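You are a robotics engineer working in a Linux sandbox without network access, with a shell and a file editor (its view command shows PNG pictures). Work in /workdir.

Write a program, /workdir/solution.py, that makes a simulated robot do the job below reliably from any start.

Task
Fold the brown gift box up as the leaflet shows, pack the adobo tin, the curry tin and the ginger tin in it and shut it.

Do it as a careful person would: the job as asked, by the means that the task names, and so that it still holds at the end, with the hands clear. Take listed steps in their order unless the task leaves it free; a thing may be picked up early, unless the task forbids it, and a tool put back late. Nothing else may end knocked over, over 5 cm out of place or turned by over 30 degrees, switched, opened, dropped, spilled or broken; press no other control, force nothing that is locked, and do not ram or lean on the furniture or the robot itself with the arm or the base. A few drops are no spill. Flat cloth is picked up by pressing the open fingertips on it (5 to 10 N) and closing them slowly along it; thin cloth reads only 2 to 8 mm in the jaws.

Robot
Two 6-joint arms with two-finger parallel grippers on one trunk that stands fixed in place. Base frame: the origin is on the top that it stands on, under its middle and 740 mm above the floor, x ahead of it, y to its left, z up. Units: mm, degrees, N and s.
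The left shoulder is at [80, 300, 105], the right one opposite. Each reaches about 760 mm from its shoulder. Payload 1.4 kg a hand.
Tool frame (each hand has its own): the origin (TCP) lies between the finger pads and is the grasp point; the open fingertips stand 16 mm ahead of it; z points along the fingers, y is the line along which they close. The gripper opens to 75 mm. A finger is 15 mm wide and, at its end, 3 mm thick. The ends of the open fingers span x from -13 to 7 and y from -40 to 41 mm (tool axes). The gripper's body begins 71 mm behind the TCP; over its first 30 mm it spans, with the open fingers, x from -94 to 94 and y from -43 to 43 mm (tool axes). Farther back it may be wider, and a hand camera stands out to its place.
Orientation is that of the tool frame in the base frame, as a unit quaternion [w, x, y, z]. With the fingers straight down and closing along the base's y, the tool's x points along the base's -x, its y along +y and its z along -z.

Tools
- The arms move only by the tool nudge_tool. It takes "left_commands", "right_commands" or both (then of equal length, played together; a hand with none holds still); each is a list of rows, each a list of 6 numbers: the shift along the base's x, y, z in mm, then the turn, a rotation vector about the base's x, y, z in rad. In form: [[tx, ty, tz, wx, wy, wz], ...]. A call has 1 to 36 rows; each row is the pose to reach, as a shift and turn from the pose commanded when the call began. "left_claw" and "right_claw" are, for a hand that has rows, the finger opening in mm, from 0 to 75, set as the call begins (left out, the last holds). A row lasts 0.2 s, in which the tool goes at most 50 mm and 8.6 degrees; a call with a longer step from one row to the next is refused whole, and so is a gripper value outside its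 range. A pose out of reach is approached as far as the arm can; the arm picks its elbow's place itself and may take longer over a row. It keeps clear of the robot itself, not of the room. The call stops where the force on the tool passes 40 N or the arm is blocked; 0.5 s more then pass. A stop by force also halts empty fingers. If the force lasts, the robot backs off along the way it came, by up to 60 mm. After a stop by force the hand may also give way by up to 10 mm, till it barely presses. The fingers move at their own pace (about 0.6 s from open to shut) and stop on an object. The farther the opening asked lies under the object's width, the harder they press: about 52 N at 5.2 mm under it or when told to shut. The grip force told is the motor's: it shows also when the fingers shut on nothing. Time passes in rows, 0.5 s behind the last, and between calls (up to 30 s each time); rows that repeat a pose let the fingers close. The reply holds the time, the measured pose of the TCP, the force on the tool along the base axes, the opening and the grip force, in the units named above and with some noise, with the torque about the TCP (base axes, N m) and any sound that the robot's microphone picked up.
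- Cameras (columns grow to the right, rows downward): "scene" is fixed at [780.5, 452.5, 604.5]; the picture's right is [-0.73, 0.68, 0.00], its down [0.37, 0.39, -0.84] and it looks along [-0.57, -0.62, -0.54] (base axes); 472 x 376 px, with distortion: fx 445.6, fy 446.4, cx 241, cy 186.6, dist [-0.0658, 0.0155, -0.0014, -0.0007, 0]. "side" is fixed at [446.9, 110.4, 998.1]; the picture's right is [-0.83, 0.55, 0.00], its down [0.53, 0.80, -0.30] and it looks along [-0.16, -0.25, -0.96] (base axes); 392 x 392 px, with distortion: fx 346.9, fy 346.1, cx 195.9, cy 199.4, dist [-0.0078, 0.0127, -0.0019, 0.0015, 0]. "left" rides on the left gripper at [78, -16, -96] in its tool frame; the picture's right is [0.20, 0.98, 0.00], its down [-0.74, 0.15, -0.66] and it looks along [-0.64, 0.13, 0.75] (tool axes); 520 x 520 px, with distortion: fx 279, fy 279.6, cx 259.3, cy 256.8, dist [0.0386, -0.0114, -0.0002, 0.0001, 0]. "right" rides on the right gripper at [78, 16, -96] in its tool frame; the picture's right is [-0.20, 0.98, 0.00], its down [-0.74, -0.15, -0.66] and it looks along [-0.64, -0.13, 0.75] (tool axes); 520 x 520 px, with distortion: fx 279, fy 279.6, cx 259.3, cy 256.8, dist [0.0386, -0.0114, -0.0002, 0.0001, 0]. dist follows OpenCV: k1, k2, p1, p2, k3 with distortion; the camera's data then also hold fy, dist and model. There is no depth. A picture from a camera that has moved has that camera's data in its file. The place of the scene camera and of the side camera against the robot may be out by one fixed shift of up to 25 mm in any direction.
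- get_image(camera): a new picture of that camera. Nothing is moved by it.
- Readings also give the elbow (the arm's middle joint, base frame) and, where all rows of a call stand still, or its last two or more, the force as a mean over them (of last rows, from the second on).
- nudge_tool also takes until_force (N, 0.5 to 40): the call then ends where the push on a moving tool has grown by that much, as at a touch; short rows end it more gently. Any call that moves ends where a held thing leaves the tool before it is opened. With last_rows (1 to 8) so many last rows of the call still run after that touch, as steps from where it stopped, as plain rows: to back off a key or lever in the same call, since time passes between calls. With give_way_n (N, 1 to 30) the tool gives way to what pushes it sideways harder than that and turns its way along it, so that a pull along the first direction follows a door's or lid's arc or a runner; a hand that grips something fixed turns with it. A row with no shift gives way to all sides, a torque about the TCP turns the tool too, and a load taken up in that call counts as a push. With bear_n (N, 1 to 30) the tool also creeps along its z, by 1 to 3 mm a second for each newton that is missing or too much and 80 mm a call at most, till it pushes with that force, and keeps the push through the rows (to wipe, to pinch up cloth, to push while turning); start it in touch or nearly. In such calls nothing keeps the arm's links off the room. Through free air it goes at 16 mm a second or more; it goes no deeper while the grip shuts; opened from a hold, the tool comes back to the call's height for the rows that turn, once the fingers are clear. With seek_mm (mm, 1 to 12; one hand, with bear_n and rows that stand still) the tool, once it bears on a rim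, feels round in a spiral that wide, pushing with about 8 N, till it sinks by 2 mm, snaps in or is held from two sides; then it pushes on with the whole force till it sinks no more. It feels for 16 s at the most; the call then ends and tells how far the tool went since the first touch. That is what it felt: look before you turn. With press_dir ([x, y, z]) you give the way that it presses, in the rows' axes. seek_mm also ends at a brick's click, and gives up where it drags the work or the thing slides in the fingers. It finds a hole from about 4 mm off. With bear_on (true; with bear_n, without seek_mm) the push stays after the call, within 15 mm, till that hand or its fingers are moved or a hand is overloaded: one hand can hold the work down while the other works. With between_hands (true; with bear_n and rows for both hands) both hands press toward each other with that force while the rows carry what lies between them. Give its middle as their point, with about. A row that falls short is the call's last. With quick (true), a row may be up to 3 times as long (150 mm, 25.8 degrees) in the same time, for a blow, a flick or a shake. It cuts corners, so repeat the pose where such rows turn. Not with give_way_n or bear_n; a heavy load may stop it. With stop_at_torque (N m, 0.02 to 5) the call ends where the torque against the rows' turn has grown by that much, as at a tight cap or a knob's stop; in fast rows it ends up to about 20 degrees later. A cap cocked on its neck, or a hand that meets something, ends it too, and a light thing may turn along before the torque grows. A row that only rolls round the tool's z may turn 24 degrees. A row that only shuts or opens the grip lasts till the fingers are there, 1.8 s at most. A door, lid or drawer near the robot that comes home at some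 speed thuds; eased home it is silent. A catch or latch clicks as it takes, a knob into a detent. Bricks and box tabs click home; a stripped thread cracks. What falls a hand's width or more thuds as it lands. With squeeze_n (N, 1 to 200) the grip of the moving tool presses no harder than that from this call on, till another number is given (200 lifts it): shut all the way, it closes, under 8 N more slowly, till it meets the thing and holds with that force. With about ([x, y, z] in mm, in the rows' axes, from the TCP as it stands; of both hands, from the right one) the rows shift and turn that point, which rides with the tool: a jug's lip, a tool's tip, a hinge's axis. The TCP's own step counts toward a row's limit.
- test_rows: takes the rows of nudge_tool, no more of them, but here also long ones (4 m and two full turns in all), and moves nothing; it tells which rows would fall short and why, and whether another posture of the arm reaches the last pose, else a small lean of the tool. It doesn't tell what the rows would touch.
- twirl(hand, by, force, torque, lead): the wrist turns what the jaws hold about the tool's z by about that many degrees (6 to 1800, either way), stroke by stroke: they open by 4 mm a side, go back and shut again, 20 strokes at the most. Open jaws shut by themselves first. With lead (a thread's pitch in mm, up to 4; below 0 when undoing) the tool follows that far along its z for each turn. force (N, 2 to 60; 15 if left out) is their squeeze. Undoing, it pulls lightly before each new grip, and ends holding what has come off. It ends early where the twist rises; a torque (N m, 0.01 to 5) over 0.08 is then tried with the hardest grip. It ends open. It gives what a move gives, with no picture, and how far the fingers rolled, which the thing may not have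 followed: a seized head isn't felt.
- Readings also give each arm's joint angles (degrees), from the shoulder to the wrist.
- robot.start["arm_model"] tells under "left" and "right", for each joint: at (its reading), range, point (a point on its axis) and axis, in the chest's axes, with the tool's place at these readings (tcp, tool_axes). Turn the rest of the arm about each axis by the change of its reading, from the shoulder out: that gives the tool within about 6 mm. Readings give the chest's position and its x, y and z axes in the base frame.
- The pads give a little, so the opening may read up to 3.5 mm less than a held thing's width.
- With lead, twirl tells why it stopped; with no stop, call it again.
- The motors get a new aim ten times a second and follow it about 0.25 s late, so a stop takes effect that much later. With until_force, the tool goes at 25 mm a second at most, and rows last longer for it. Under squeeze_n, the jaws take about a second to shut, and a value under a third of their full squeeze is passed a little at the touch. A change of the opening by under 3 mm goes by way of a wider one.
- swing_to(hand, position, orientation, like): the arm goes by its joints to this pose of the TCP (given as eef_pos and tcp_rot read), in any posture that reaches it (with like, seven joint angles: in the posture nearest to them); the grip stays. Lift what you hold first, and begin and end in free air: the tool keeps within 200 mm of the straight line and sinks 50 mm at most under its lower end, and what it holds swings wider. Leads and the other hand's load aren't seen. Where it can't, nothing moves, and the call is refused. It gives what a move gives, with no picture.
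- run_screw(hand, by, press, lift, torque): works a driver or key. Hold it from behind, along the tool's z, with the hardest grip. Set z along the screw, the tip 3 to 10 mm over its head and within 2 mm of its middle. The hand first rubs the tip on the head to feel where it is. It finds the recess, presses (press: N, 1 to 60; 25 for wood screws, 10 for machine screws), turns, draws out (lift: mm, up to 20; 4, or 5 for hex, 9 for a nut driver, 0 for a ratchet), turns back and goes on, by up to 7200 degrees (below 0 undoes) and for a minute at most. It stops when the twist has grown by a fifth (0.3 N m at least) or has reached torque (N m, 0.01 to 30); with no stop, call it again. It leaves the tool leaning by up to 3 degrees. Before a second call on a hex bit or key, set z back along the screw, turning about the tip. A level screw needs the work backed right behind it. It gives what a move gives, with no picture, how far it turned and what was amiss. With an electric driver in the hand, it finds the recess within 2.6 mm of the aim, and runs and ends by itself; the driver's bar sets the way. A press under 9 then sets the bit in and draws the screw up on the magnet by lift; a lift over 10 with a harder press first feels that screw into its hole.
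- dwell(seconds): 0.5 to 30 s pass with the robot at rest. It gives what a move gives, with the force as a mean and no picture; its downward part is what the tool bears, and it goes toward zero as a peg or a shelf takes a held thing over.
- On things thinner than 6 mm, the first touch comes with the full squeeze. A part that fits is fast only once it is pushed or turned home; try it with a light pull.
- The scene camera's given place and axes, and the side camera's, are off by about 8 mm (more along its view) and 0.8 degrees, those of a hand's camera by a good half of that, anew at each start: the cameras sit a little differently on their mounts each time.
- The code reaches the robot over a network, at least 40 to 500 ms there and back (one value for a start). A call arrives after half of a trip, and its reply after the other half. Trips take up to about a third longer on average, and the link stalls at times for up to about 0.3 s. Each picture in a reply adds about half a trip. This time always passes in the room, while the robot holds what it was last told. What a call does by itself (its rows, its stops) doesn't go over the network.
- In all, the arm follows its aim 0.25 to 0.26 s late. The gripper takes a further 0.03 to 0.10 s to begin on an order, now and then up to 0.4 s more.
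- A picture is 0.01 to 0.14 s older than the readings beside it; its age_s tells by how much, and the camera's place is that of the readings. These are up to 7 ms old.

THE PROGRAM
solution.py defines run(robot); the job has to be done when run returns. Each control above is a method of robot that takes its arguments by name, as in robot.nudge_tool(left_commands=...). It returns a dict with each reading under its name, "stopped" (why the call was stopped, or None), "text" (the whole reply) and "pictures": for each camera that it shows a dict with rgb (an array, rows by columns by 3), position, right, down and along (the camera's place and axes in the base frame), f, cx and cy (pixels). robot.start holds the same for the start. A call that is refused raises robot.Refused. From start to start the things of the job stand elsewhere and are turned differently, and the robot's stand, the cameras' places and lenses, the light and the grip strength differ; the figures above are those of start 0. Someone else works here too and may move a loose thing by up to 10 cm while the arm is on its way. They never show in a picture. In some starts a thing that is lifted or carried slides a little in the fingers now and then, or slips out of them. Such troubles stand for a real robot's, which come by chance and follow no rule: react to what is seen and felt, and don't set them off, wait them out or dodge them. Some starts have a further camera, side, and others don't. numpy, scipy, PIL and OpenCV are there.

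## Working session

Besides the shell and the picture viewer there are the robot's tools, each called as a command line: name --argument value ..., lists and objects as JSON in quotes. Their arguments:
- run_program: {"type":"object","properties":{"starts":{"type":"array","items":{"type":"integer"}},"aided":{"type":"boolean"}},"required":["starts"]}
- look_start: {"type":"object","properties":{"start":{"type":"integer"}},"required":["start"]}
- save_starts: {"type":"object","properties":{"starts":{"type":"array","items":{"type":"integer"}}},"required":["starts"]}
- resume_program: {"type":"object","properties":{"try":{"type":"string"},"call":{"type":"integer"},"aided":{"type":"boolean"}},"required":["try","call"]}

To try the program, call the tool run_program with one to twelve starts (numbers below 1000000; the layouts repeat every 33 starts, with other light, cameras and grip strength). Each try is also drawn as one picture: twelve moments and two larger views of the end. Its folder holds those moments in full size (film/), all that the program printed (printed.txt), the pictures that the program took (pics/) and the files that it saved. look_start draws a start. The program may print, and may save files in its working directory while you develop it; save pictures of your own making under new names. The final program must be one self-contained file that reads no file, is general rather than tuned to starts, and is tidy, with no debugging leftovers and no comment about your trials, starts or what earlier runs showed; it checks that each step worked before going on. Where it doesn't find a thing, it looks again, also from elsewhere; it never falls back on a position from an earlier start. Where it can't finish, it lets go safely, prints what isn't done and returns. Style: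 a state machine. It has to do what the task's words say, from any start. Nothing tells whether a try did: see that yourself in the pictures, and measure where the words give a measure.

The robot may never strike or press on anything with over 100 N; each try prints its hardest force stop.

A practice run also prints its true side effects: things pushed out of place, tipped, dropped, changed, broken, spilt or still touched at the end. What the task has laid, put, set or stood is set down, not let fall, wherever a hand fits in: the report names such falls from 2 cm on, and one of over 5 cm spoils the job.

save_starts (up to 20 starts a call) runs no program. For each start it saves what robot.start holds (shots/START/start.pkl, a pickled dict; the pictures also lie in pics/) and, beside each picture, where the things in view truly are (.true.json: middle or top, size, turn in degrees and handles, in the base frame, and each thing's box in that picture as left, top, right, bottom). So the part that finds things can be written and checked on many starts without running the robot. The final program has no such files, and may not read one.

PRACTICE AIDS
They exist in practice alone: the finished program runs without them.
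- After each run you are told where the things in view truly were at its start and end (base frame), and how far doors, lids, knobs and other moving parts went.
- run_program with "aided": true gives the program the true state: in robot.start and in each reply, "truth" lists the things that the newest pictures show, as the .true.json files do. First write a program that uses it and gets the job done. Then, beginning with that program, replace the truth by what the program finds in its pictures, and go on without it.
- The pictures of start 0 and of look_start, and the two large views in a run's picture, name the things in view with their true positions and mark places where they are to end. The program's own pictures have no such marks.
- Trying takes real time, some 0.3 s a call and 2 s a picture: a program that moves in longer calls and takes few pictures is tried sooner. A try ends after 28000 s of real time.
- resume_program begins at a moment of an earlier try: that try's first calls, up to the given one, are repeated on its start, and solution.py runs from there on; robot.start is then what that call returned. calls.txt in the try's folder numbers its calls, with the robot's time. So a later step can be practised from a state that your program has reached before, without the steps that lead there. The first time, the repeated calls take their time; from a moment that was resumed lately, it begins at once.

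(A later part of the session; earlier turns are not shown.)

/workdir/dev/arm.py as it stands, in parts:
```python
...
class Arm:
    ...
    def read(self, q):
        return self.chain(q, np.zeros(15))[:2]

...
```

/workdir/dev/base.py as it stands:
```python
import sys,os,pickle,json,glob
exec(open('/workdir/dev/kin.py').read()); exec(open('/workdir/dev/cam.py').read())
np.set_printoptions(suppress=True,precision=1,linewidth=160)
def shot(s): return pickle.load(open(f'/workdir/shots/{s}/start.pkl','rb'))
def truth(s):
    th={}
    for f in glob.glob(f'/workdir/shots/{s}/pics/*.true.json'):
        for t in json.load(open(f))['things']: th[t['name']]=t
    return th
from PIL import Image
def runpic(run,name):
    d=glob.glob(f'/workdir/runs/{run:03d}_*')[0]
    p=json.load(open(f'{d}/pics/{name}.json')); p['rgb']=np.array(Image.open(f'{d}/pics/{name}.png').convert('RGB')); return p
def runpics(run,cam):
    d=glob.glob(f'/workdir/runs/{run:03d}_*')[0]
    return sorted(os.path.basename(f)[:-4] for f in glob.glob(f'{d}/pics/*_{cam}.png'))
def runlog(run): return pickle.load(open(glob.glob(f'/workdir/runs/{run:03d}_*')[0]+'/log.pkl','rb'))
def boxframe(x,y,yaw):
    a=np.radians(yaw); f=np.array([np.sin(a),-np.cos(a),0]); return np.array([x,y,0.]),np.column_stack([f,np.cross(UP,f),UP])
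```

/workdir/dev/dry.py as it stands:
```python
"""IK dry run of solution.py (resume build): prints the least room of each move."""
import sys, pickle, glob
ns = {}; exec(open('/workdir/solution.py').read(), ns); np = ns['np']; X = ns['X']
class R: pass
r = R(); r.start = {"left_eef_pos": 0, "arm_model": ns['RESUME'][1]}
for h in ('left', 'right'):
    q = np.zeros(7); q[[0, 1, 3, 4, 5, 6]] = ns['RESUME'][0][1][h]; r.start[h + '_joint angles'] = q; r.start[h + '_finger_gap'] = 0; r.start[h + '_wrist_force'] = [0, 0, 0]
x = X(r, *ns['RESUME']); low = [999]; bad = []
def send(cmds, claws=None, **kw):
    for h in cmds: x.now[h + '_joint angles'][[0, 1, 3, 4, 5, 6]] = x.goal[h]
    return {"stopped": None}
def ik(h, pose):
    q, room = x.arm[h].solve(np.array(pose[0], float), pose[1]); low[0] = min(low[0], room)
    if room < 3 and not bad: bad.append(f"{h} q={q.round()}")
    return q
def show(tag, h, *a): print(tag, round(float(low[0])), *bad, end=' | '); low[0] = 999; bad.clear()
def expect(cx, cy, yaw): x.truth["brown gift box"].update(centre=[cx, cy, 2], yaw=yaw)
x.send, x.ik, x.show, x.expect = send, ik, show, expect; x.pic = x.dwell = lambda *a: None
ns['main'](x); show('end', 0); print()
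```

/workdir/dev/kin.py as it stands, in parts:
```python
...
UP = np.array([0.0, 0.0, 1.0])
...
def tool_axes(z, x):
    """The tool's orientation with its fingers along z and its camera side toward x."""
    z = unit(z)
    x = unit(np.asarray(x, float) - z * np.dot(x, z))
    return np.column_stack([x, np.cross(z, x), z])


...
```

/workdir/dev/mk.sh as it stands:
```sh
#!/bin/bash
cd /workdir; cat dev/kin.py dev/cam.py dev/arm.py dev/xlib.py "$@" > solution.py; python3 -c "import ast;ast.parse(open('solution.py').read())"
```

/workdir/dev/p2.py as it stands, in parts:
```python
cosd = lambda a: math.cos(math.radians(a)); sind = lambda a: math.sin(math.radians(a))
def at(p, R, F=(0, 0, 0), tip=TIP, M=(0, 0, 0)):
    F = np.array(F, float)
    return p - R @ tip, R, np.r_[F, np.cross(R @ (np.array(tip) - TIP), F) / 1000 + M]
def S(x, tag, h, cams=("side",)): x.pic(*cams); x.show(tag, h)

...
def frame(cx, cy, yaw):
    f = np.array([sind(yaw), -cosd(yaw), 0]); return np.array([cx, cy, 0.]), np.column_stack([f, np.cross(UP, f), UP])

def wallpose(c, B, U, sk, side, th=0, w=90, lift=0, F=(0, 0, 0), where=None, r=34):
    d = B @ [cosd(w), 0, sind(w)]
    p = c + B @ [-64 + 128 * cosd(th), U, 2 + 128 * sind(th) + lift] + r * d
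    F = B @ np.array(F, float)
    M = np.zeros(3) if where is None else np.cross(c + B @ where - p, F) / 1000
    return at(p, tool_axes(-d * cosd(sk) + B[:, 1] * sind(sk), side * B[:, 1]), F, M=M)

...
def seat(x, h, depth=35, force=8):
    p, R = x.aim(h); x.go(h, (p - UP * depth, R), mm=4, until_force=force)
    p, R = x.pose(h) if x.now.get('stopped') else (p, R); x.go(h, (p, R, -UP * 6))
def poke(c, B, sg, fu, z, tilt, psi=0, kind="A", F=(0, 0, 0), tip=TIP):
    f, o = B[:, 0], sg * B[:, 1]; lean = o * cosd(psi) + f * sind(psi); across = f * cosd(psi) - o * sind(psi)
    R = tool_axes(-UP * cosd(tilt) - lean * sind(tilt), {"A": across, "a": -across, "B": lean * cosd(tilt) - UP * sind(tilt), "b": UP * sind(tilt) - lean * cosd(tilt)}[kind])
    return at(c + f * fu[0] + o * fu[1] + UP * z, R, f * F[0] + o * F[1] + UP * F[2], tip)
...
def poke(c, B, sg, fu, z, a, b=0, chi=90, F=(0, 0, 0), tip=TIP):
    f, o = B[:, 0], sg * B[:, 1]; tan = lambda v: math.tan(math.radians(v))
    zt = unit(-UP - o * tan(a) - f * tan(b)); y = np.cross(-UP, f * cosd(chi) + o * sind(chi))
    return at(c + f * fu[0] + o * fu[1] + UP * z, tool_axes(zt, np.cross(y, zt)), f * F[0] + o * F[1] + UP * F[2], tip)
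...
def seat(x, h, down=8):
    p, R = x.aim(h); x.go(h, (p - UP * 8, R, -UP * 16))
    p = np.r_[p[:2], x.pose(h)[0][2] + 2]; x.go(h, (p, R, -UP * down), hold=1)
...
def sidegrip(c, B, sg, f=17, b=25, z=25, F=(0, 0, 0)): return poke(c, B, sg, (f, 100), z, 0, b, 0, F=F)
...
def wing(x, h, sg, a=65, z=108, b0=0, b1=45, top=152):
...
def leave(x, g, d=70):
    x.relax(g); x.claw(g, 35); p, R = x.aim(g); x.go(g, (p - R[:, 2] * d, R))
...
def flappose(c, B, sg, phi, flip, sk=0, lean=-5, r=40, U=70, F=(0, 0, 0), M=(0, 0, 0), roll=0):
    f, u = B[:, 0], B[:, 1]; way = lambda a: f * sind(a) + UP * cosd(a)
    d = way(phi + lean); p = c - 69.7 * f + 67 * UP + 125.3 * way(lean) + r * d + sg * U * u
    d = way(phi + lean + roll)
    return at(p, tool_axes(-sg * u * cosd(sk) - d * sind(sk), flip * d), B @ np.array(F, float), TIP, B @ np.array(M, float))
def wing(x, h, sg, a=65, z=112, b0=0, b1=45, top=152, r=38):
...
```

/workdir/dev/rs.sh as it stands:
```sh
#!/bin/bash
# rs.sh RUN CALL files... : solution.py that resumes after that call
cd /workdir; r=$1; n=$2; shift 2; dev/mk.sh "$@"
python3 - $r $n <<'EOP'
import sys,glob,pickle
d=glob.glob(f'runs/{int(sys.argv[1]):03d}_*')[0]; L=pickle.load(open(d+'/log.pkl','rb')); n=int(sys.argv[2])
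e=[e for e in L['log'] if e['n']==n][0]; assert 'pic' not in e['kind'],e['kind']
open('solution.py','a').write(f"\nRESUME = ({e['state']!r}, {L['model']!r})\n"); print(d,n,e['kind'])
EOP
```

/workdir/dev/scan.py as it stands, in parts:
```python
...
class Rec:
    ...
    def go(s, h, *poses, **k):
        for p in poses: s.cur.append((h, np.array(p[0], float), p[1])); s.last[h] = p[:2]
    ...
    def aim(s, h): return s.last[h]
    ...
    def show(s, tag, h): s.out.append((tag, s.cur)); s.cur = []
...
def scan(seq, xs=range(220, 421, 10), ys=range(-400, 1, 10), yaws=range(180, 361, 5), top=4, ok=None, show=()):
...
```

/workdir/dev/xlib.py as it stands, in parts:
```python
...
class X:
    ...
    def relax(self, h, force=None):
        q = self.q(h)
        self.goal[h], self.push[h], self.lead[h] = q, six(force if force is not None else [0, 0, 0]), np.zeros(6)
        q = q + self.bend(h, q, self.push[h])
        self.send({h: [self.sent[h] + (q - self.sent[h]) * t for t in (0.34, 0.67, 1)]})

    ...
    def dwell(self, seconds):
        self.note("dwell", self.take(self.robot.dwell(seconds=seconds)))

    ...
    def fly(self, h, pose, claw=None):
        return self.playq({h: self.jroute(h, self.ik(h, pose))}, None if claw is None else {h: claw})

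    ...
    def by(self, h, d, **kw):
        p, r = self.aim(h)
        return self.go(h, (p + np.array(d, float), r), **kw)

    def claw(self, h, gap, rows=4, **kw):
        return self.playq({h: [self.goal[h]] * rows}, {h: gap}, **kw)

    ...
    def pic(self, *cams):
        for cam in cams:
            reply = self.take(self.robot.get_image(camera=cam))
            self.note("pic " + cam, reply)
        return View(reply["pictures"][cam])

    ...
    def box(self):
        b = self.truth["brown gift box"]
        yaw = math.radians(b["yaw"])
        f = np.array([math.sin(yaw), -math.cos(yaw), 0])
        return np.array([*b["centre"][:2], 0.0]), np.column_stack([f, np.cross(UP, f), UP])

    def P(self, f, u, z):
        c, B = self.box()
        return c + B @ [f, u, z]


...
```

View /workdir/tmp/a.png

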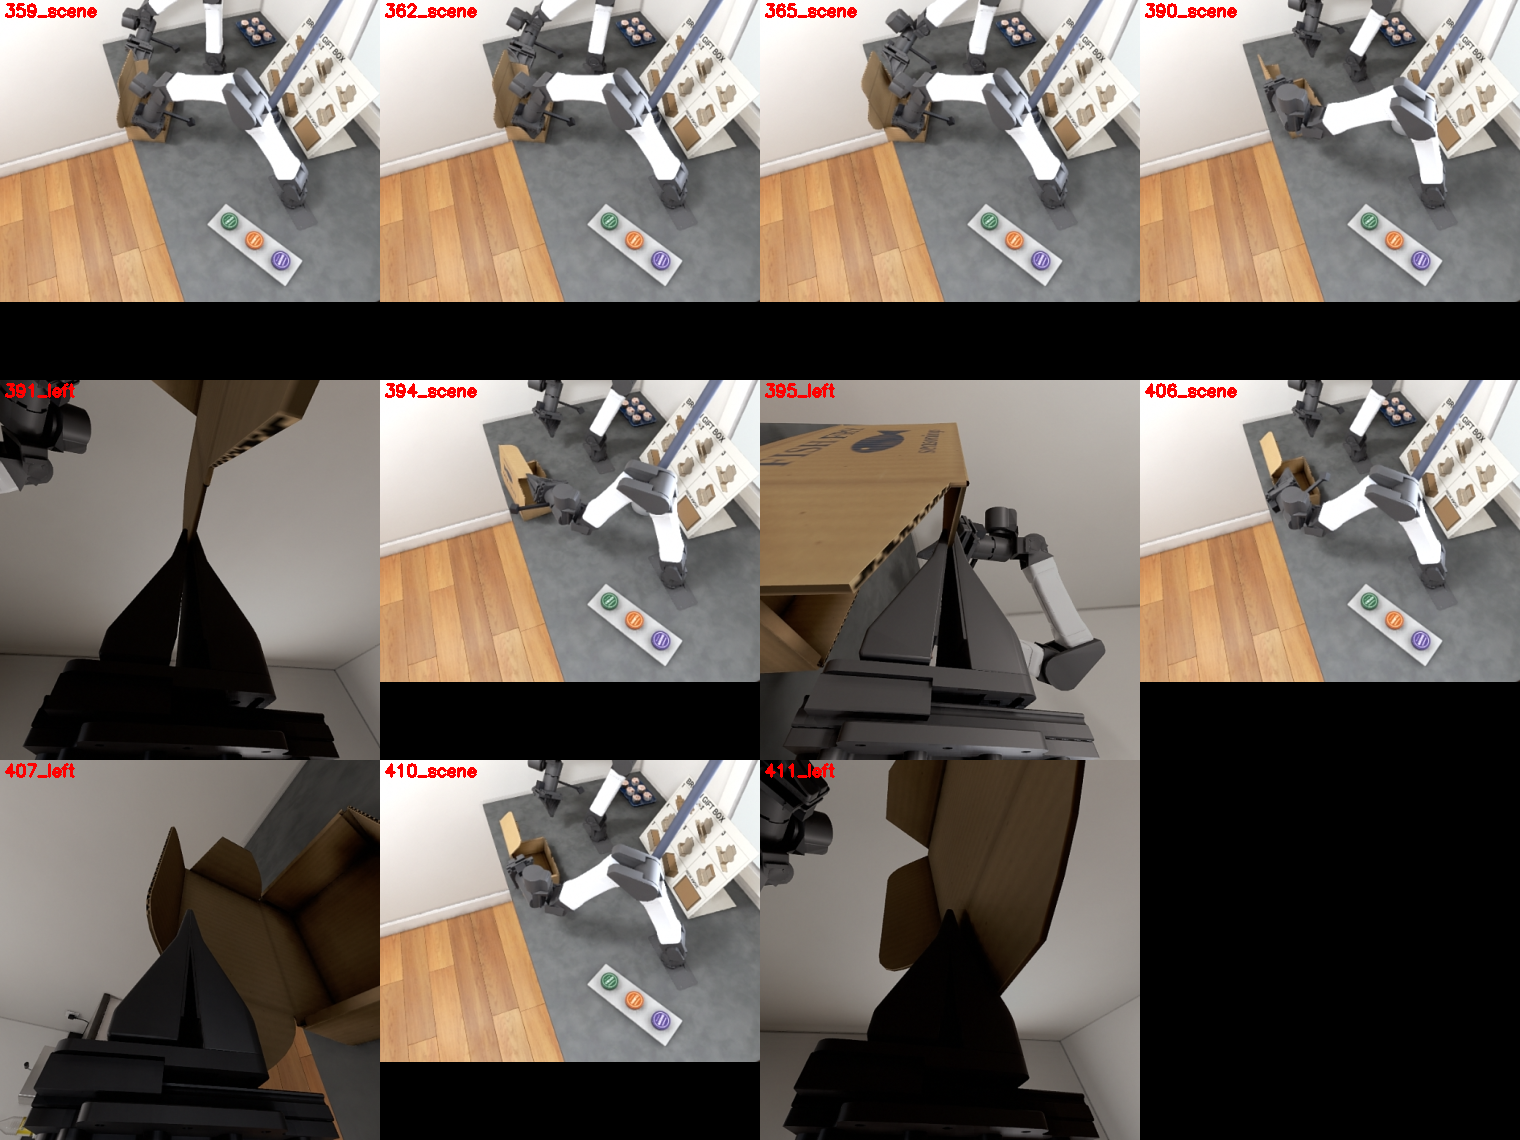

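```bash
cd /workdir; cat tmp/fit0.py | head -70; cat >> dev/p2.py <<'EOF'
def gflap(x, h, sg, flip, p0, p1, back, wait=0, roll=0):
    c, B = x.box(); P = lambda *a, **k: flappose(c, B, sg, *a, flip=flip, r=36, **{"U": 64, **k})
    def T(phi, M): return P(phi, lean=-4, F=(-M / 150, 0, 0), M=(0, M / 1000, 0))
    x.go(h, P(p0, U=165, roll=roll), claw=50); x.go(h, P(p0, roll=roll)); x.go(h, P(p0 + roll / 2, roll=roll / 2), claw=0, squeeze_n=200, hold=4); S(x, "flap grip", h, ("side", h))
    x.go(h, *[T(p, 4.4 * min(p - p0, max(27, .45 * p))) for p in np.arange(p1, p0 + roll, -15)[::-1]]); S(x, "flap bent", h, ("side", "scene", h))
    if wait: x.dwell(wait)
    x.go(h, *[T(p, 4.4 * max(0, p - back)) for p in np.linspace(p1, back, 5)[1:]]); x.go(h, P(back), claw=50); x.go(h, P(back, U=165)); S(x, "flap off", h)
def shut(x, h, g, sg, a=50, u=30):
    c, B = x.box()
    def K(lam, F=0, down=0, off=8, d=100):
        return poke(c, B, sg, (-66 + d * sind(lam) - off * cosd(lam), u), 67 + d * cosd(lam) + off * sind(lam), a - lam / 6, 0, 0, F=(F * cosd(lam), 0, -F * sind(lam) - down))
    p, R, _ = K(-4, off=45); x.go(h, (p - R[:, 2] * 60 + sg * B[:, 1] * 70, R), claw=0); x.go(h, (p, R))
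    x.go(h, K(0, .5), K(15, 1), K(30, 1.5), mm=10); S(x, "lid30", h, ("side", "scene", h))
    x.relax(g); x.claw(g, 25); p, R = x.aim(g); x.go(g, (p - R[:, 2] * 60, R), (p - R[:, 2] * 60 - sg * B[:, 1] * 100, R))
    x.go(h, K(45, 1.5, 1, 6), K(60, 1.5, 1.5, 4), K(70, 1, 2, 3), mm=8); S(x, "lid70", h, ("side", "scene", h))
    x.go(h, K(90, 0, 4, 2), K(92, 0, 10, 2), mm=8); S(x, "lid90", h, ("side", "scene", h))
    x.go(h, K(90, off=5), K(90, off=70)); S(x, "shut", h, ("side", "scene", h))
EOF
cat > tmp/s11.py <<'EOF'
exec(open('/workdir/dev/scan.py').read())
kw = dict(xs=range(280, 391, 10), ys=range(-300, -149, 10), yaws=range(230, 330, 5), top=3)
def seq(x,U,sk,side):
    c,B=x.box(); p,R,_=wallpose(c,B,U,sk,side); x.go('right',(p-R[:,2]*60,R),(p,R)); x.show('hold',0)
    gflap(x,'left',-1,-1,0,112,65); gflap(x,'left',-1,1,58,168,100,roll=22); wing(x,'left',-1); x.last['right']=(p,R); shut(x,'left','right',-1)
for U,sk,side in ((60,-28,-1),(60,-28,1),(60,0,-1),(60,0,1)):
    print(U,sk,side); scan(lambda x:seq(x,U,sk,side),**kw)
EOF
python3 tmp/s11.py
```

```text
exec(open('dev/base.py').read())
from scipy.ndimage import map_coordinates
from scipy.optimize import least_squares
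half=[(117.5,0),(120.7,7.8),(128.5,11),(128.5,100),(126.5,100),(125,135),(110,160),(66,160),None,(60,176),(60,236),(45,236),(45,239),(19,239),(19,236),(-19,236),(-19,239),(-45,239),(-45,236),(-60,236),(-60,176),None,(-66,160),(-110,160),(-125,135),(-126.5,104),None,(-131,100),(-136,112),(-148,127),(-165,140),(-185,148),(-227,148),(-248,94),None,(-256,88),(-294,88),(-306,83),(-312,70),(-312,0)]
def samples(step=4):
    P=[];N=[]
    polys=[half]+[[(s*32+a,96+b) for a,b in ((13,2),(13,-2),(-13,-2),(-13,2),(13,2))] for s in (1,-1)]
    for poly in polys:
      for a,b in zip(poly,poly[1:]):
        if a is None or b is None: continue
        a=np.array(a,float);b=np.array(b,float);L=np.linalg.norm(b-a);n=max(1,int(L/step))
        t=(b-a)/L; nrm=np.array([t[1],-t[0]])
        for i in range(n):
            p=a+(b-a)*(i+.5)/n
            for s in (1,-1): P.append([p[0],s*p[1],3]);N.append([nrm[0],s*nrm[1],0])
    return np.array(P),np.array(N)
def card(rgb):
    r,g,b=cv2.GaussianBlur(rgb.astype(np.float32),(0,0),0.7).transpose(2,0,1)+8
    a=np.log(r/g); c=np.log(g/b)
    return np.clip((c-0.1)/0.12,0,1)*np.clip((0.9*c+0.03-a)/0.06,0,1)*np.clip((r-50)/40,0,1)
def fit(pic,c,B,mask,P,N):
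    v=View(pic); img=card(v.rgb); p0,R0=v.place.copy(),v.axes.copy()
    W=P@B.T+c; NW=N@B.T; x=np.zeros(6)
    def setx(x):
        v.place=p0+x[:3]; v.axes=Rotation.from_rotvec(x[3:]).as_matrix()@R0
    for rng in (45,35,25,18,12,8,5,4,3,3):
        setx(x); px=v.project(W); n=v.project(W+NW*.5)-px; t=v.project(W+np.cross(UP,NW)*.5)-px
        t/=np.linalg.norm(t,axis=1)[:,None]+1e-9; nn=np.c_[t[:,1],-t[:,0]]; nn*=np.sign((nn*n).sum(1))[:,None]
        # far side edges show the top rim, near side edges the lower rim
        ok=((W-v.place)@v.axes[:,2]>40)&(px.min(1)>3)&(px.max(1)<516)
        s=np.arange(-rng-4,rng+4.1,.5); Q=px[:,None]+nn[:,None]*s[None,:,None]
        pr=map_coordinates(img,[Q[...,1],Q[...,0]],order=1,cval=np.nan); mk=map_coordinates(mask.astype(float),[Q[...,1],Q[...,0]],order=1,cval=1)>0
        pr[mk]=np.nan
        k=np.r_[np.ones(4),0,-np.ones(4)]/4
        g=np.nan_to_num(np.array([np.correlate(a,k,'same') for a in pr]),nan=0)*np.exp(-.5*(s/rng/1.2)**2)
        i=g.argmax(1); ok&=g.max(1)>.45; tgt=px+nn*s[i][:,None]
        def res(x):
            setx(x); return np.r_[((v.project(W[ok])-tgt[ok])*nn[ok]).sum(1),x[:3]/20*max(1,rng/4),x[3:]/.08*max(1,rng/4)]
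        x=least_squares(res,x,loss='cauchy',f_scale=max(.7,rng/5),x_scale=[1,1,1,.004,.004,.004]).x
    r=res(x)[:-6]; setx(x)
    return v,x,(abs(r)<1.2).sum(),ok.sum()
if __name__=='__main__':
    c,B=boxframe(325,6,112); P,N=samples(); out={}
    for h in ('right','left'):
        names=runpics(6,h)[1:]; pics=[runpic(6,n) for n in names]
        mask=cv2.dilate((np.max([card(p['rgb']) for p in pics],0)<.3).astype(np.uint8),np.ones((7,7)))
        for n,p in zip(names,pics):
            v,x,g,t=fit(p,c,B,mask,P,N); out[n]=(v.place,v.axes,g,t)
            R0=View(p).axes
            print(n,g,t,x[:3],np.degrees(x[3:]),'| cam',R0.T@x[:3],R0.T@np.degrees(x[3:]))
        out[h]=mask
    pickle.dump(out,open('tmp/fit0.pkl','wb'))
60 -28 -1
[ 320 -150  270] 8 hold:17 flap grip:14 flap bent:10 flap off:19 flap grip:13 flap off:14 lid30:14 lid70:9
[ 320 -160  270] 8 hold:16 flap grip:16 flap bent:10 flap off:21 flap grip:13 flap off:16 lid30:8 lid70:8
[ 350 -150  275] 7 hold:17 flap grip:19 flap bent:10 flap off:22 flap grip:13 flap off:18 lid30:11 lid70:8
60 -28 1
[ 300 -150  265] 3 hold:18 flap grip:10 flap bent:10 flap off:13 flap grip:10 flap off:10 lid30:5 lid70:3
[ 320 -150  270] 1 flap grip:14 flap bent:10 flap grip:13 flap off:14 lid30:14 lid70:2
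[ 280 -150  265] 0 hold:8 flap grip:11 flap bent:10 flap off:15 flap grip:11 flap off:11 lid70:0
60 0 -1
[ 330 -190  300] 10 hold:16 flap bent:10 flap off:20 flap grip:13 flap off:17 lid70:14
[ 330 -180  280] 10 hold:15 flap bent:10 flap off:22 flap grip:13 lid70:15
[ 330 -180  295] 10 hold:15 flap bent:10 flap off:20 flap grip:13 flap off:20 lid70:15
60 0 1
[ 310 -210  275] 10 hold:13 flap bent:10 flap off:22 flap grip:13 lid30:17 lid70:13
[ 330 -180  280] 10 hold:15 flap bent:10 flap off:22 flap grip:13 lid70:15
[ 310 -190  275] 10 hold:14 flap bent:10 flap off:22 flap grip:13 lid70:13
```

```bash
cd /workdir; cat > dev/e33.py <<'EOF'
def main(x):
    x.pic("side"); N = "right"; F = "left"
    c, B = x.box(); x.go(F, poke(c, B, -1, (40, 220), 170, 50, 15, 0))
    p, R, _ = wallpose(c, B, 60, -10, -1); x.go(N, (p + UP * 75 + B[:, 1] * 60, R), claw=45); x.go(N, (p - R[:, 2] * 55, R), (p, R)); x.go(N, (p, R), claw=0, squeeze_n=200, hold=4)
    to = (340, -185, 282); x.go(N, wallpose(*frame(*to), 60, -10, -1)); x.expect(*to); seat(x, N, 12); S(x, "hold", N)
    c, B = x.box(); x.fly(F, flappose(c, B, -1, 0, -1, U=220)[:2])
    gflap(x, F, -1, -1, 0, 112, 65)
    x.fly(F, flappose(c, B, -1, 80, 1, U=180)[:2])
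    gflap(x, F, -1, 1, 58, 168, 100, 25, roll=22)
    x.fly(F, poke(c, B, -1, (-100, 220), 130, 65, 0, 0)[:2])
    wing(x, F, -1)
    shut(x, F, N, -1)
EOF
dev/rs.sh 61 319 dev/p2.py dev/e33.py; python3 dev/dry.py
```

```text
runs/061_start24 319 nudge
hold 13 | flap grip 24 | flap bent 11 | flap off 14 | flap grip 12 | flap bent 17 | flap off 29 | wing45 32 | wing90 45 | wing150 47 | wing off 41 | lid30 43 | lid70 16 | lid90 48 | shut 44 | end 999 | 
```

resume_program --try "061_start24" --call 319 --aided true

```text
start 24: the program ran to its end; ended at 776 s after 76 calls; force stops 0; side effects: none; picture: runs/062_start24/film.png
truly, at the start (base frame, mm): brown gift box middle [325.0, 6.0, 2.0], turned 112.0 degrees; adobo tin middle [277.0, 308.0, 17.0], turned 20.0 degrees; brown gift box inside top [321.0, 4.0, 3.0], turned 112.0 degrees; curry tin middle [234.0, 385.0, 17.0], turned 29.0 degrees; ginger tin middle [192.0, 462.0, 17.0], turned 38.0 degrees; brown gift box left inner wall middle [401.0, -187.0, 2.0], turned to 0.0 degrees (shut 90.0, open 0.0); brown gift box left wall top middle [388.0, -154.0, 2.0], turned to 0.0 degrees (shut 90.0, open 0.0); brown gift box left outer wall middle [375.0, -121.0, 2.0], turned to 0.0 degrees (shut 90.0, open 0.0); brown gift box left back ear middle [284.0, -149.0, 2.0], turned to 0.0 degrees (shut 90.0, open 0.0); brown gift box left front ear middle [461.0, -79.0, 2.0], turned to -0.0 degrees (shut 90.0, open 0.0); white tin board middle [234.0, 385.0, 4.0], turned 29.0 degrees; brown gift box left lid wing middle [189.0, -173.0, 2.0], turned to 0.0 degrees (shut 90.0, open 0.0); brown gift box back wall middle [235.0, -30.0, 2.0], turned to -0.0 degrees (shut 90.0, open 0.0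); brown gift box front wall middle [414.0, 41.0, 2.0], turned to 0.0 degrees (shut 90.0, open 0.0); brown gift box lid middle [147.0, -65.0, 2.0], turned to -0.0 degrees (shut 90.0, open 0.0); brown gift box tuck flap middle [62.0, -99.0, 2.0], turned to -0.0 degrees (shut 90.0, open 0.0)
truly, at the end (base frame, mm): brown gift box middle [254.0, -231.0, 2.0], turned -64.0 degrees; adobo tin middle [277.0, 308.0, 17.0], turned 20.0 degrees; curry tin middle [234.0, 385.0, 17.0], turned 29.0 degrees; ginger tin middle [192.0, 462.0, 17.0], turned 38.0 degrees; brown gift box lid middle [299.0, -210.0, 128.0], turned to 10.9 degrees (shut 90.0, open 0.0); brown gift box right lid wing middle [318.0, -305.0, 124.0], turned to 85.8 degrees (shut 90.0, open 0.0); brown gift box right wall top middle [297.0, -322.0, 67.0], turned to 88.2 degrees (shut 90.0, open 0.0); brown gift box left lid wing middle [246.0, -106.0, 128.0], turned to 5.2 degrees (shut 90.0, open 0.0); brown gift box right outer wall middle [299.0, -325.0, 34.0], turned to 89.6 degrees (shut 90.0, open 0.0); brown gift box tuck flap middle [261.0, -228.0, 185.0], turned to 84.3 degrees (shut 90.0, open 0.0); brown gift box right inner wall middle [296.0, -318.0, 35.0], turned to 91.2 degrees (shut 90.0, open 0.0); brown gift box right front ear middle [263.0, -338.0, 35.0], turned to 89.5 degrees (shut 90.0, open 0.0); brown gift box back wall middle [311.0, -204.0, 34.0], turned to 91.2 degrees (shut 90.0, open 0.0); brown gift box left wall top middle [211.0, -141.0, 67.0], turned to 85.1 degrees (shut 90.0, open 0.0); brown gift box left inner wall middle [212.0, -144.0, 35.0], turned to 94.2 degrees (shut 90.0, open 0.0); brown gift box left outer wall middle [209.0, -138.0, 34.0], turned to 89.6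 degrees (shut 90.0, open 0.0)
truly, parts that move: brown gift box left inner wall turns from 90 (shut) to 0 (open) degrees: 0 at the start, 0 to 94.3 on the way, 94.2 at the end; brown gift box left wall top turns from 90 (shut) to 0 (open) degrees: 0 at the start, 0 to 86.5 on the way, 85.1 at the end; brown gift box left outer wall turns from 90 (shut) to 0 (open) degrees: 0 at the start, 0 to 90.3 on the way, 89.6 at the end; brown gift box left back ear turns from 90 (shut) to 0 (open) degrees: 0 at the start, 0 to 89.9 on the way, 89.6 at the end; brown gift box left front ear turns from 90 (shut) to 0 (open) degrees: -0 at the start, -0 to 89.9 on the way, 89.5 at the end; brown gift box left lid wing turns from 90 (shut) to 0 (open) degrees: 0 at the start, -40 to 25.8 on the way, 5.2 at the end; brown gift box back wall turns from 90 (shut) to 0 (open) degrees: -0 at the start, -0 to 91.2 on the way, 91.2 at the end; brown gift box front wall turns from 90 (shut) to 0 (open) degrees: 0 at the start, 0 to 87.7 on the way, 85.1 at the end
r=[-0.9  0.6  0.9] rot=[-0. -0. -0.] gap=50 box 350,-189,2 y-80 t0 bw=84 fw=88 lbe=90 lfe=90 liw=94 llw=1 low=90 lwt=85 l=1 rbe=90 rfe=90 riw=91 rlw=86 row=90 rwt=89 tf=58
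349 flap grip l tip=[-47.8 -67.  203.2] err=[-1.3 -0.1 -4.4] rot=[-0. -1.  0.] gap=4 box 351,-191,2 y-80 t0 bw=84 fw=88 lbe=90 lfe=90 liw=94 llw=2 low=90 lwt=85 rbe=90 rfe=90 riw=91 rlw=86 row=90 rwt=88 tf=73
353 flap bent l tip=[-19.7 -70.3 159.9] err=[13.   7.1  2.5] rot=[ 1. -3. -2.] gap=2 box 382,-194,7 y-83 t4 bw=84 fw=87 lbe=90 lfe=90 liw=94 llw=-40 low=90 lwt=85 l=19 rbe=90 rfe=90 riw=91 rlw=86 row=90 rwt=88 tf=141
358 flap off l tip=[ -31.9 -166.7  185.2] err=[ 0.2  1.8 -3.5] rot=[-0. -1.  0.] gap=50 box 363,-190,2 y-79 t0 bw=84 fw=85 lbe=90 lfe=90 liw=94 llw=-19 low=90 lwt=85 l=6 rbe=90 rfe=90 riw=91 rlw=86 row=90 rwt=88 tf=86
364 wing45 l tip=[ -40.8 -121.9  115.9] err=[-4.2  0.8  3.9] rot=[1. 0. 1.] gap=0 box 362,-189,2 y-79 t0 bw=84 fw=85 lbe=90 lfe=90 liw=94 llw=26 low=90 lwt=85 l=6 rbe=90 rfe=90 riw=91 rlw=86 row=90 rwt=88 tf=86
367 wing90 l tip=[-50.4 -94.9 124.2] err=[-14.7   3.1  12.2] rot=[2. 2. 2.] gap=0 box 361,-190,2 y-78 t0 bw=84 fw=85 lbe=90 lfe=90 liw=94 llw=11 low=90 lwt=85 l=18 rbe=90 rfe=90 riw=91 rlw=86 row=90 rwt=88 tf=86
371 wing150 l tip=[-84.7 -64.4 125.8] err=[-28.7  -4.   13.8] rot=[2. 3. 6.] gap=0 box 361,-190,2 y-78 t0 bw=84 fw=85 lbe=90 lfe=90 liw=94 llw=13 low=90 lwt=85 l=12 rbe=90 rfe=90 riw=91 rlw=86 row=90 rwt=88 tf=85
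374 wing off l tip=[ -54.8 -142.7  112.9] err=[-5.4  0.5  0.9] rot=[0. 1. 1.] gap=0 box 358,-189,2 y-77 t0 bw=91 fw=85 lbe=90 lfe=90 liw=94 llw=11 low=90 lwt=85 l=12 rbe=90 rfe=90 riw=91 rlw=86 row=90 rwt=88 tf=85
380 lid30 l tip=[-26.7 -35.1 152.4] err=[-5.8 -2.4 -5.2] rot=[-1.  0.  1.] gap=0 box 360,-191,2 y-78 t0 bw=91 fw=85 lbe=90 lfe=90 liw=94 low=90 lwt=85 l=26 rbe=90 rfe=90 riw=91 rlw=86 row=90 rwt=88 tf=85
387 lid70 l tip=[-66.6 -28.6  83.9] err=[ -4.2 -11.9 -20.1] rot=[-4.  1.  0.] gap=0 box 287,-218,2 y-51 t0 bw=91 fw=85 lbe=90 lfe=90 liw=94 low=90 lwt=85 l=12 rbe=90 rfe=90 riw=91 rlw=86 row=90 rwt=88 tf=86
391 lid90 l tip=[-73.4 -47.3  48.7] err=[  9.9 -22.7 -16.8] rot=[-6. -2. -0.] gap=0 box 253,-225,2 y-65 t0 bw=91 fw=85 lbe=90 lfe=90 liw=94 llw=12 low=90 lwt=85 l=17 rbe=90 rfe=90 riw=91 rlw=86 row=90 rwt=88 tf=86
395 shut l tip=[-82.3 -28.8 133.1] err=[ 3.2  0.2 -3.9] rot=[-0. -1.  0.] gap=0 box 254,-231,2 y-64 t0 bw=91 fw=85 lbe=90 lfe=90 liw=94 llw=5 low=90 lwt=85 l=11 rbe=90 rfe=90 riw=91 rlw=86 row=90 rwt=88 tf=84
```

```bash
cd /workdir
cat >> dev/p2.py <<'EOF'
def wing(x, h, sg, el=30, z=125, turn=75, top=155, r=38, gap=64):
    c, B = x.box(); f, o = B[:, 0], sg * B[:, 1]; way = lambda a: o * cosd(a) + f * sind(a)
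    def T(e, t, r, F=0, g=0, M=0, lean=0, up=0):
        R = tool_axes(-way(t) * cosd(el) - UP * sind(el), UP); s = -np.sign(R[:, 1] @ way(t + 90))
        return at(c + f * (-73 + lean) + o * 92 + UP * (z + up) + way(e) * r - way(e + 90) * 2 * (g > 0), R, way(e + 90) * F, (0, s * g / 2, 16), sg * -UP * M / 1000)
    x.go(h, T(0, 0, 90, up=25), claw=45); x.go(h, T(0, 0, 28)); x.go(h, T(0, 0, 28), claw=0, squeeze_n=200, hold=4); S(x, "wing grip", h, ("side", h))
    x.go(h, *[T(e, e, 28, M=90) for e in np.linspace(0, turn, 6)[1:]]); S(x, "wing bent", h, ("side", "scene", h))
    x.go(h, T(turn, turn, 32, 2, gap), claw=gap, hold=0)
    x.go(h, *[T(e, turn, r, 2.9 * .45 * e / r, gap, lean=-(e - turn) / 15) for e in np.linspace(turn, top, 5)[1:]], mm=10); S(x, "wing150", h, ("side", "scene", h))
    x.dwell(25); x.go(h, T(120, turn, r, 2, gap), T(85, turn, r, 0, gap), T(75, turn, 85, 0, gap, up=20)); S(x, "wing off", h)
def pinch(x, h, sg, rest=58, sk=30, U=60):
    c, B = x.box(); f, u = B[:, 0], B[:, 1]; way = lambda a: f * sind(a) + UP * cosd(a)
    H = c - 79 * f + 192 * UP + sg * U * u; R = flappose(c, B, sg, 0, -1, sk)[1]; s = np.sign(R[:, 1] @ f)
    def T(phi, r, g, F=0, off=2, out=0, lean=0): return at(H + way(phi - 4) * r - way(phi + 86) * off + f * lean + sg * u * out, R, (way(phi + 86) * F) if phi < 100 else -UP * F, (5, s * (g / 2 + 1.5), 16))
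    x.go(h, T(rest, 45, 75, off=30, out=100), claw=75); x.go(h, T(rest, 45, 75, off=25))
    x.go(h, T(rest, 45, 75), T(80, 45, 75, 2, lean=8), T(105, 45, 75, 3.5, lean=10), mm=10); S(x, "flap105", h, ("side", "scene", h))
    x.go(h, T(130, 45, 42, 4, lean=4), mm=8, claw=42); S(x, "flap130", h, ("side", "scene", h))
    x.go(h, T(150, 45, 28, 3), mm=8, claw=28); S(x, "flap150", h, ("side", h))
    x.go(h, T(178, 42, 6), claw=0, squeeze_n=200, hold=5); S(x, "pinched", h, ("side", "scene", h))
    x.dwell(25); x.go(h, T(130, 45, 42), claw=42, hold=0); x.go(h, T(95, 45, 75, off=8), claw=75); x.go(h, T(95, 45, 75, off=25), T(95, 45, 75, off=25, out=100)); S(x, "flap off", h)
def shut(x, h, sg, a=50, u=20):
    c, B = x.box()
    def K(lam, d, F=0, off=8):
        return poke(c, B, sg, (-66 + d * sind(lam) - off * cosd(lam), u), 67 + d * cosd(lam) + off * sind(lam), a - lam / 6, 0, 0, F=(F * cosd(lam + 45) if lam < 45 else 0, 0, -F))
    p, R, _ = K(-4, 118, off=45); x.go(h, (p - R[:, 2] * 60, R), claw=0); x.go(h, (p, R))
    x.go(h, K(0, 116, .5), K(15, 106, 1.3), K(30, 96, 1.8, 6), K(45, 88, 2, 4), mm=10); S(x, "lid45", h, ("side", "scene", h))
    x.go(h, K(60, 88, 2, 3), K(72, 88, 2, 3), mm=8); S(x, "lid70", h, ("side", "scene", h))
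    x.go(h, K(90, 90, 4, 2), K(92, 90, 10, 2), mm=8); S(x, "lid90", h, ("side", "scene", h))
    x.go(h, K(90, 90, off=5), K(90, 90, off=90)); S(x, "shut", h, ("side", "scene", h))
EOF
cat > tmp/s11.py <<'EOF'
exec(open('/workdir/dev/scan.py').read())
kw = dict(xs=range(280, 391, 10), ys=range(-300, -149, 10), yaws=range(200, 330, 5), top=3)
def seq(x,U,sk,side):
    c,B=x.box(); p,R,_=wallpose(c,B,U,sk,side); x.go('right',(p-R[:,2]*60,R),(p,R)); x.show('hold',0)
    gflap(x,'left',-1,-1,0,110,65); pinch(x,'left',-1); wing(x,'left',-1); shut(x,'left',-1)
for U,sk,side in ((60,-28,-1),(60,-10,-1),(60,-10,1)):
    print(U,sk,side); scan(lambda x:seq(x,U,sk,side),**kw)
def seq(x):
    c,B=x.box(); x.go('left',sidegrip(c,B,-1)); x.show('hold',0); wing(x,'right',1)
print('N wing'); scan(seq,**kw,show=[(375,-165,245)])
EOF
python3 tmp/s11.py
```

```text
60 -28 -1
[ 280 -150  315] -47 hold:1 flap bent:7 flap off:2 wing grip:-48 wing bent:-28 wing150:-39 wing off:-46 lid45:14 lid70:11 lid90:9 shut:10
[ 310 -150  315] -52 hold:-1 flap bent:12 flap off:11 wing grip:-52 wing bent:-34 wing150:-36 wing off:-43 lid70:14 lid90:13 shut:13
[ 280 -160  310] -54 hold:3 flap bent:12 flap off:12 wing grip:-54 wing bent:-37 wing150:-33 wing off:-42 lid90:15 shut:15
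60 -10 -1
[ 280 -150  315] -47 hold:11 flap bent:7 flap off:2 wing grip:-48 wing bent:-28 wing150:-39 wing off:-46 lid45:14 lid70:11 lid90:9 shut:10
[ 310 -150  315] -52 hold:10 flap bent:12 flap off:11 wing grip:-52 wing bent:-34 wing150:-36 wing off:-43 lid70:14 lid90:13 shut:13
[ 280 -160  310] -54 hold:11 flap bent:12 flap off:12 wing grip:-54 wing bent:-37 wing150:-33 wing off:-42 lid90:15 shut:15
60 -10 1
[ 280 -150  315] -47 hold:-1 flap bent:7 flap off:2 wing grip:-48 wing bent:-28 wing150:-39 wing off:-46 lid45:14 lid70:11 lid90:9 shut:10
[ 310 -150  315] -52 hold:-3 flap bent:12 flap off:11 wing grip:-52 wing bent:-34 wing150:-36 wing off:-43 lid70:14 lid90:13 shut:13
[ 280 -160  310] -54 hold:2 flap bent:12 flap off:12 wing grip:-54 wing bent:-37 wing150:-33 wing off:-42 lid90:15 shut:15
N wing
[ 300 -230  220] -13 wing grip:-8 wing bent:-14 wing150:6 wing off:-5
[ 290 -150  225] -14 wing grip:-7 wing bent:-15 wing off:-2
[ 330 -180  205] -15 wing grip:-13 wing bent:-15 wing150:9 wing off:-6
[ 375 -165  245] -60 wing grip:1 wing bent:-60 wing150:-38 wing off:-35
```

```bash
cd /workdir; sed -i 's/R = tool_axes(-way(t) \* cosd(el) - UP \* sind(el), UP); s/R = tool_axes(-way(t) * cosd(el) - UP * sind(el), -UP); s/; s/def wing(x, h, sg, el=30, z=125, turn=75/def wing(x, h, sg, el=35, z=118, turn=70/' dev/p2.py; python3 tmp/s11.py
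```

```text
60 -28 -1
[ 330 -160  280] 12 hold:13 flap bent:12 flap off:23 wing off:16
[ 340 -170  280] 12 hold:12 flap bent:12 flap off:23 wing off:22 lid45:21
[ 330 -170  280] 12 hold:12 flap bent:12 flap off:23 wing off:17
60 -10 -1
[ 390 -150  290] 12 hold:13 flap bent:12 flap off:23
[ 370 -150  290] 12 hold:14 flap bent:12 flap off:23
[ 300 -200  285] 12 hold:12 flap bent:12 flap off:23 wing off:13
60 -10 1
[ 390 -150  290] 12 hold:13 flap bent:12 flap off:23
[ 330 -160  290] 12 hold:13 flap bent:12 flap off:20 wing off:15
[ 370 -150  290] 12 hold:14 flap bent:12 flap off:23
N wing
[ 390 -150  220] 27 hold:36 wing grip:28 wing bent:30 wing150:38 wing off:28
[ 380 -150  220] 24 hold:38 wing grip:25 wing bent:27 wing150:38 wing off:25
[ 380 -150  225] 21 wing grip:22 wing bent:29 wing off:34
[ 375 -165  245] 0 wing grip:0
```

```bash
cd /workdir; head -4 runs/062_start24/printed.txt | cut -c1-130; cat > dev/e34.py <<'EOF'
def main(x):
    x.pic("side"); N = "right"; F = "left"
    pinch(x, F, -1)
    wing(x, F, -1)
    leave(x, N, 60); c, B = x.box(); x.by(N, B[:, 1] * 150 + B[:, 0] * 30)
    x.go(F, poke(c, B, -1, (20, 200), 170, 55, 20, 0), poke(c, B, -1, (-110, 190), 220, 50, 0, 0))
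    shut(x, F, -1)
EOF
n=$(grep "flap off" runs/062_start24/printed.txt | head -1 | cut -d' ' -f1); echo $((n-1)); dev/rs.sh 62 $((n-1)) dev/p2.py dev/e34.py; python3 dev/dry.py
```

```text
328 hold r tip=[64.1 51.  41.5] err=[-8.3 -6.2  3.1] rot=[-2.  2. -1.] gap=2 box 350,-187,2 y-79 t0 bw=84 fw=88 lbe=90 lfe=90 liw=
334 flap grip l tip=[-84.4 -66.3 224.8] err=[-0.6 -2.3 -2.8] rot=[-0.  0.  0.] gap=2 box 349,-187,2 y-79 t0 bw=84 fw=88 lbe=90 lfe
338 flap bent l tip=[-44.6 -69.5 179.6] err=[-3.1 -2.5 -1.2] rot=[-0.  0.  0.] gap=2 box 351,-189,2 y-80 t0 bw=84 fw=88 lbe=90 lfe
342 flap off l tip=[ -46.8 -167.4  210.7] err=[-0.9  0.6  0.9] rot=[-0. -0. -0.] gap=50 box 350,-189,2 y-80 t0 bw=84 fw=88 lbe=90 
341
runs/062_start24 341 nudge
flap105 34 | flap130 52 | flap150 52 | pinched 51 | flap off 44 | wing grip 45 | wing bent 49 | wing150 46 | wing off 43 | lid45 4 | lid70 52 | lid90 52 | shut 34 | end 999 | 
```

resume_program --try "062_start24" --call 341 --aided true

```text
start 24: the program ran to its end; ended at 758 s after 45 calls; force stops 0; side effects: none; picture: runs/063_start24/film.png
truly, at the start (base frame, mm): brown gift box middle [325.0, 6.0, 2.0], turned 112.0 degrees; adobo tin middle [277.0, 308.0, 17.0], turned 20.0 degrees; brown gift box inside top [321.0, 4.0, 3.0], turned 112.0 degrees; curry tin middle [234.0, 385.0, 17.0], turned 29.0 degrees; ginger tin middle [192.0, 462.0, 17.0], turned 38.0 degrees; brown gift box left inner wall middle [401.0, -187.0, 2.0], turned to 0.0 degrees (shut 90.0, open 0.0); brown gift box left wall top middle [388.0, -154.0, 2.0], turned to 0.0 degrees (shut 90.0, open 0.0); brown gift box left outer wall middle [375.0, -121.0, 2.0], turned to 0.0 degrees (shut 90.0, open 0.0); brown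 gift box left back ear middle [284.0, -149.0, 2.0], turned to 0.0 degrees (shut 90.0, open 0.0); brown gift box left front ear middle [461.0, -79.0, 2.0], turned to -0.0 degrees (shut 90.0, open 0.0); white tin board middle [234.0, 385.0, 4.0], turned 29.0 degrees; brown gift box left lid wing middle [189.0, -173.0, 2.0], turned to 0.0 degrees (shut 90.0, open 0.0); brown gift box back wall middle [235.0, -30.0, 2.0], turned to -0.0 degrees (shut 90.0, open 0.0); brown gift box front wall middle [414.0, 41.0, 2.0], turned to 0.0 degrees (shut 90.0, open 0.0); brown gift box lid middle [147.0, -65.0, 2.0], turned to -0.0 degrees (shut 90.0, open 0.0); brown gift box tuck flap middle [62.0, -99.0, 2.0], turned to -0.0 degrees (shut 90.0, open 0.0)
truly, at the end (base frame, mm): brown gift box middle [354.0, -193.0, 2.0], turned -81.0 degrees; adobo tin middle [277.0, 308.0, 17.0], turned 20.0 degrees; curry tin middle [234.0, 385.0, 17.0], turned 29.0 degrees; ginger tin middle [192.0, 462.0, 17.0], turned 38.0 degrees; brown gift box left lid wing middle [391.0, -91.0, 132.0], turned to 84.6 degrees (shut 90.0, open 0.0); brown gift box right wall top middle [370.0, -292.0, 67.0], turned to 88.5 degrees (shut 90.0, open 0.0); brown gift box right outer wall middle [371.0, -295.0, 34.0], turned to 89.5 degrees (shut 90.0, open 0.0); brown gift box right inner wall middle [370.0, -288.0, 35.0], turned to 90.8 degrees (shut 90.0, open 0.0); brown gift box right back ear middle [408.0, -286.0, 35.0], turned to 89.6 degrees (shut 90.0, open 0.0); brown gift box right lid wing middle [422.0, -277.0, 132.0], turned to 85.8 degrees (shut 90.0, open 0.0); brown gift box tuck flap middle [408.0, -184.0, 187.0], turned to 102.8 degrees (shut 90.0, open 0.0); brown gift box left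 wall top middle [338.0, -94.0, 67.0], turned to 85.4 degrees (shut 90.0, open 0.0); brown gift box lid middle [430.0, -181.0, 128.0], turned to -0.5 degrees (shut 90.0, open 0.0); brown gift box front wall middle [289.0, -204.0, 34.0], turned to 87.2 degrees (shut 90.0, open 0.0); brown gift box left outer wall middle [337.0, -91.0, 34.0], turned to 89.6 degrees (shut 90.0, open 0.0); brown gift box left inner wall middle [338.0, -98.0, 35.0], turned to 94.0 degrees (shut 90.0, open 0.0)
truly, parts that move: brown gift box left inner wall turns from 90 (shut) to 0 (open) degrees: 0 at the start, 0 to 94 on the way, 94 at the end; brown gift box left wall top turns from 90 (shut) to 0 (open) degrees: 0 at the start, 0 to 85.5 on the way, 85.4 at the end; brown gift box left outer wall turns from 90 (shut) to 0 (open) degrees: 0 at the start, 0 to 89.6 on the way, 89.6 at the end; brown gift box left back ear turns from 90 (shut) to 0 (open) degrees: 0 at the start, 0 to 89.5 on the way, 89.5 at the end; brown gift box left front ear turns from 90 (shut) to 0 (open) degrees: -0 at the start, -0 to 89.5 on the way, 89.5 at the end; brown gift box left lid wing turns from 90 (shut) to 0 (open) degrees: 0 at the start, -0.2 to 141.8 on the way, 84.6 at the end; brown gift box back wall turns from 90 (shut) to 0 (open) degrees: -0 at the start, -0 to 85.5 on the way, 84.3 at the end; brown gift box front wall turns from 90 (shut) to 0 (open) degrees: 0 at the start, 0 to 87.7 on the way, 87.2 at the end
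348 flap105 l tip=[-59.9 -60.7 174.6] err=[  4.7  -4.4 -11.7] rot=[-2. -1. -0.] gap=75 box 350,-189,2 y-79 t0 bw=84 fw=88 lbe=90 lfe=90 liw=94 llw=1 low=90 lwt=85 l=5 rbe=90 rfe=90 riw=91 rlw=86 row=90 rwt=89 tf=110
352 flap130 l tip=[-56.5 -60.4 156.3] err=[  4.7  -4.  -13.2] rot=[-2. -2.  0.] gap=42 box 350,-189,2 y-79 t0 bw=84 fw=88 lbe=90 lfe=90 liw=94 llw=1 low=90 lwt=85 l=4 rbe=90 rfe=90 riw=91 rlw=86 row=90 rwt=89 tf=135
355 flap150 l tip=[-66.  -60.9 152.6] err=[ 2.9 -4.6 -6.2] rot=[-1. -2. -0.] gap=27 box 350,-189,2 y-79 t0 bw=84 fw=88 lbe=90 lfe=90 liw=94 llw=1 low=90 lwt=85 l=2 rbe=90 rfe=90 riw=91 rlw=86 row=90 rwt=89 tf=152
359 pinched l tip=[-76.1 -61.  151.1] err=[ 1.4 -3.5 -3.2] rot=[-1. -1.  0.] gap=8 box 350,-189,2 y-80 t0 bw=84 fw=88 lbe=90 lfe=90 liw=94 llw=1 low=90 lwt=85 rbe=90 rfe=90 riw=91 rlw=86 row=90 rwt=89 tf=172
364 flap off l tip=[ -75.1 -155.9  214.6] err=[-2.1  2.6 -2.5] rot=[0. 0. 0.] gap=75 box 350,-190,2 y-80 t0 bw=86 fw=87 lbe=90 lfe=90 liw=94 llw=1 low=90 lwt=85 l=1 rbe=90 rfe=90 riw=91 rlw=86 row=90 rwt=89 tf=104
369 wing grip l tip=[ -72.9 -120.3  112.7] err=[ 2.2 -1.6 -5.3] rot=[-1. -1.  0.] gap=2 box 350,-190,2 y-79 t0 bw=86 fw=87 lbe=90 lfe=90 liw=94 low=90 lwt=85 l=3 rbe=90 rfe=90 riw=91 rlw=86 row=90 rwt=89 tf=104
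373 wing bent l tip=[ -41.9 -102.6  112.5] err=[ 3.8 -0.8 -5.5] rot=[-1. -1. -1.] gap=2 box 351,-190,2 y-80 t0 bw=86 fw=87 lbe=90 lfe=90 liw=94 llw=68 low=90 lwt=85 l=4 rbe=90 rfe=90 riw=91 rlw=86 row=90 rwt=89 tf=104
378 wing150 l tip=[-56.3 -39.2 120.7] err=[-10.4  -6.4   2.7] rot=[0. 2. 2.] gap=64 box 354,-193,2 y-81 t0 bw=84 fw=87 lbe=90 lfe=90 liw=94 llw=141 low=90 lwt=85 l=-11 rbe=90 rfe=90 riw=91 rlw=86 row=90 rwt=89 tf=104
381 wing off l tip=[ 26.4 -87.5 136.7] err=[ 1.9  1.6 -1.3] rot=[ 0. -0. -0.] gap=64 box 354,-193,2 y-81 t0 bw=84 fw=87 lbe=90 lfe=90 liw=94 llw=85 low=90 lwt=85 l=-12 rbe=90 rfe=90 riw=91 rlw=86 row=90 rwt=88 tf=103
UNREACHABLE left [459.3 -96.6 229.7] z=[ 0.1 -0.8 -0.6] q=[32.3 51.  23.5 64.9 53.5 53.9] room=-2.9
```

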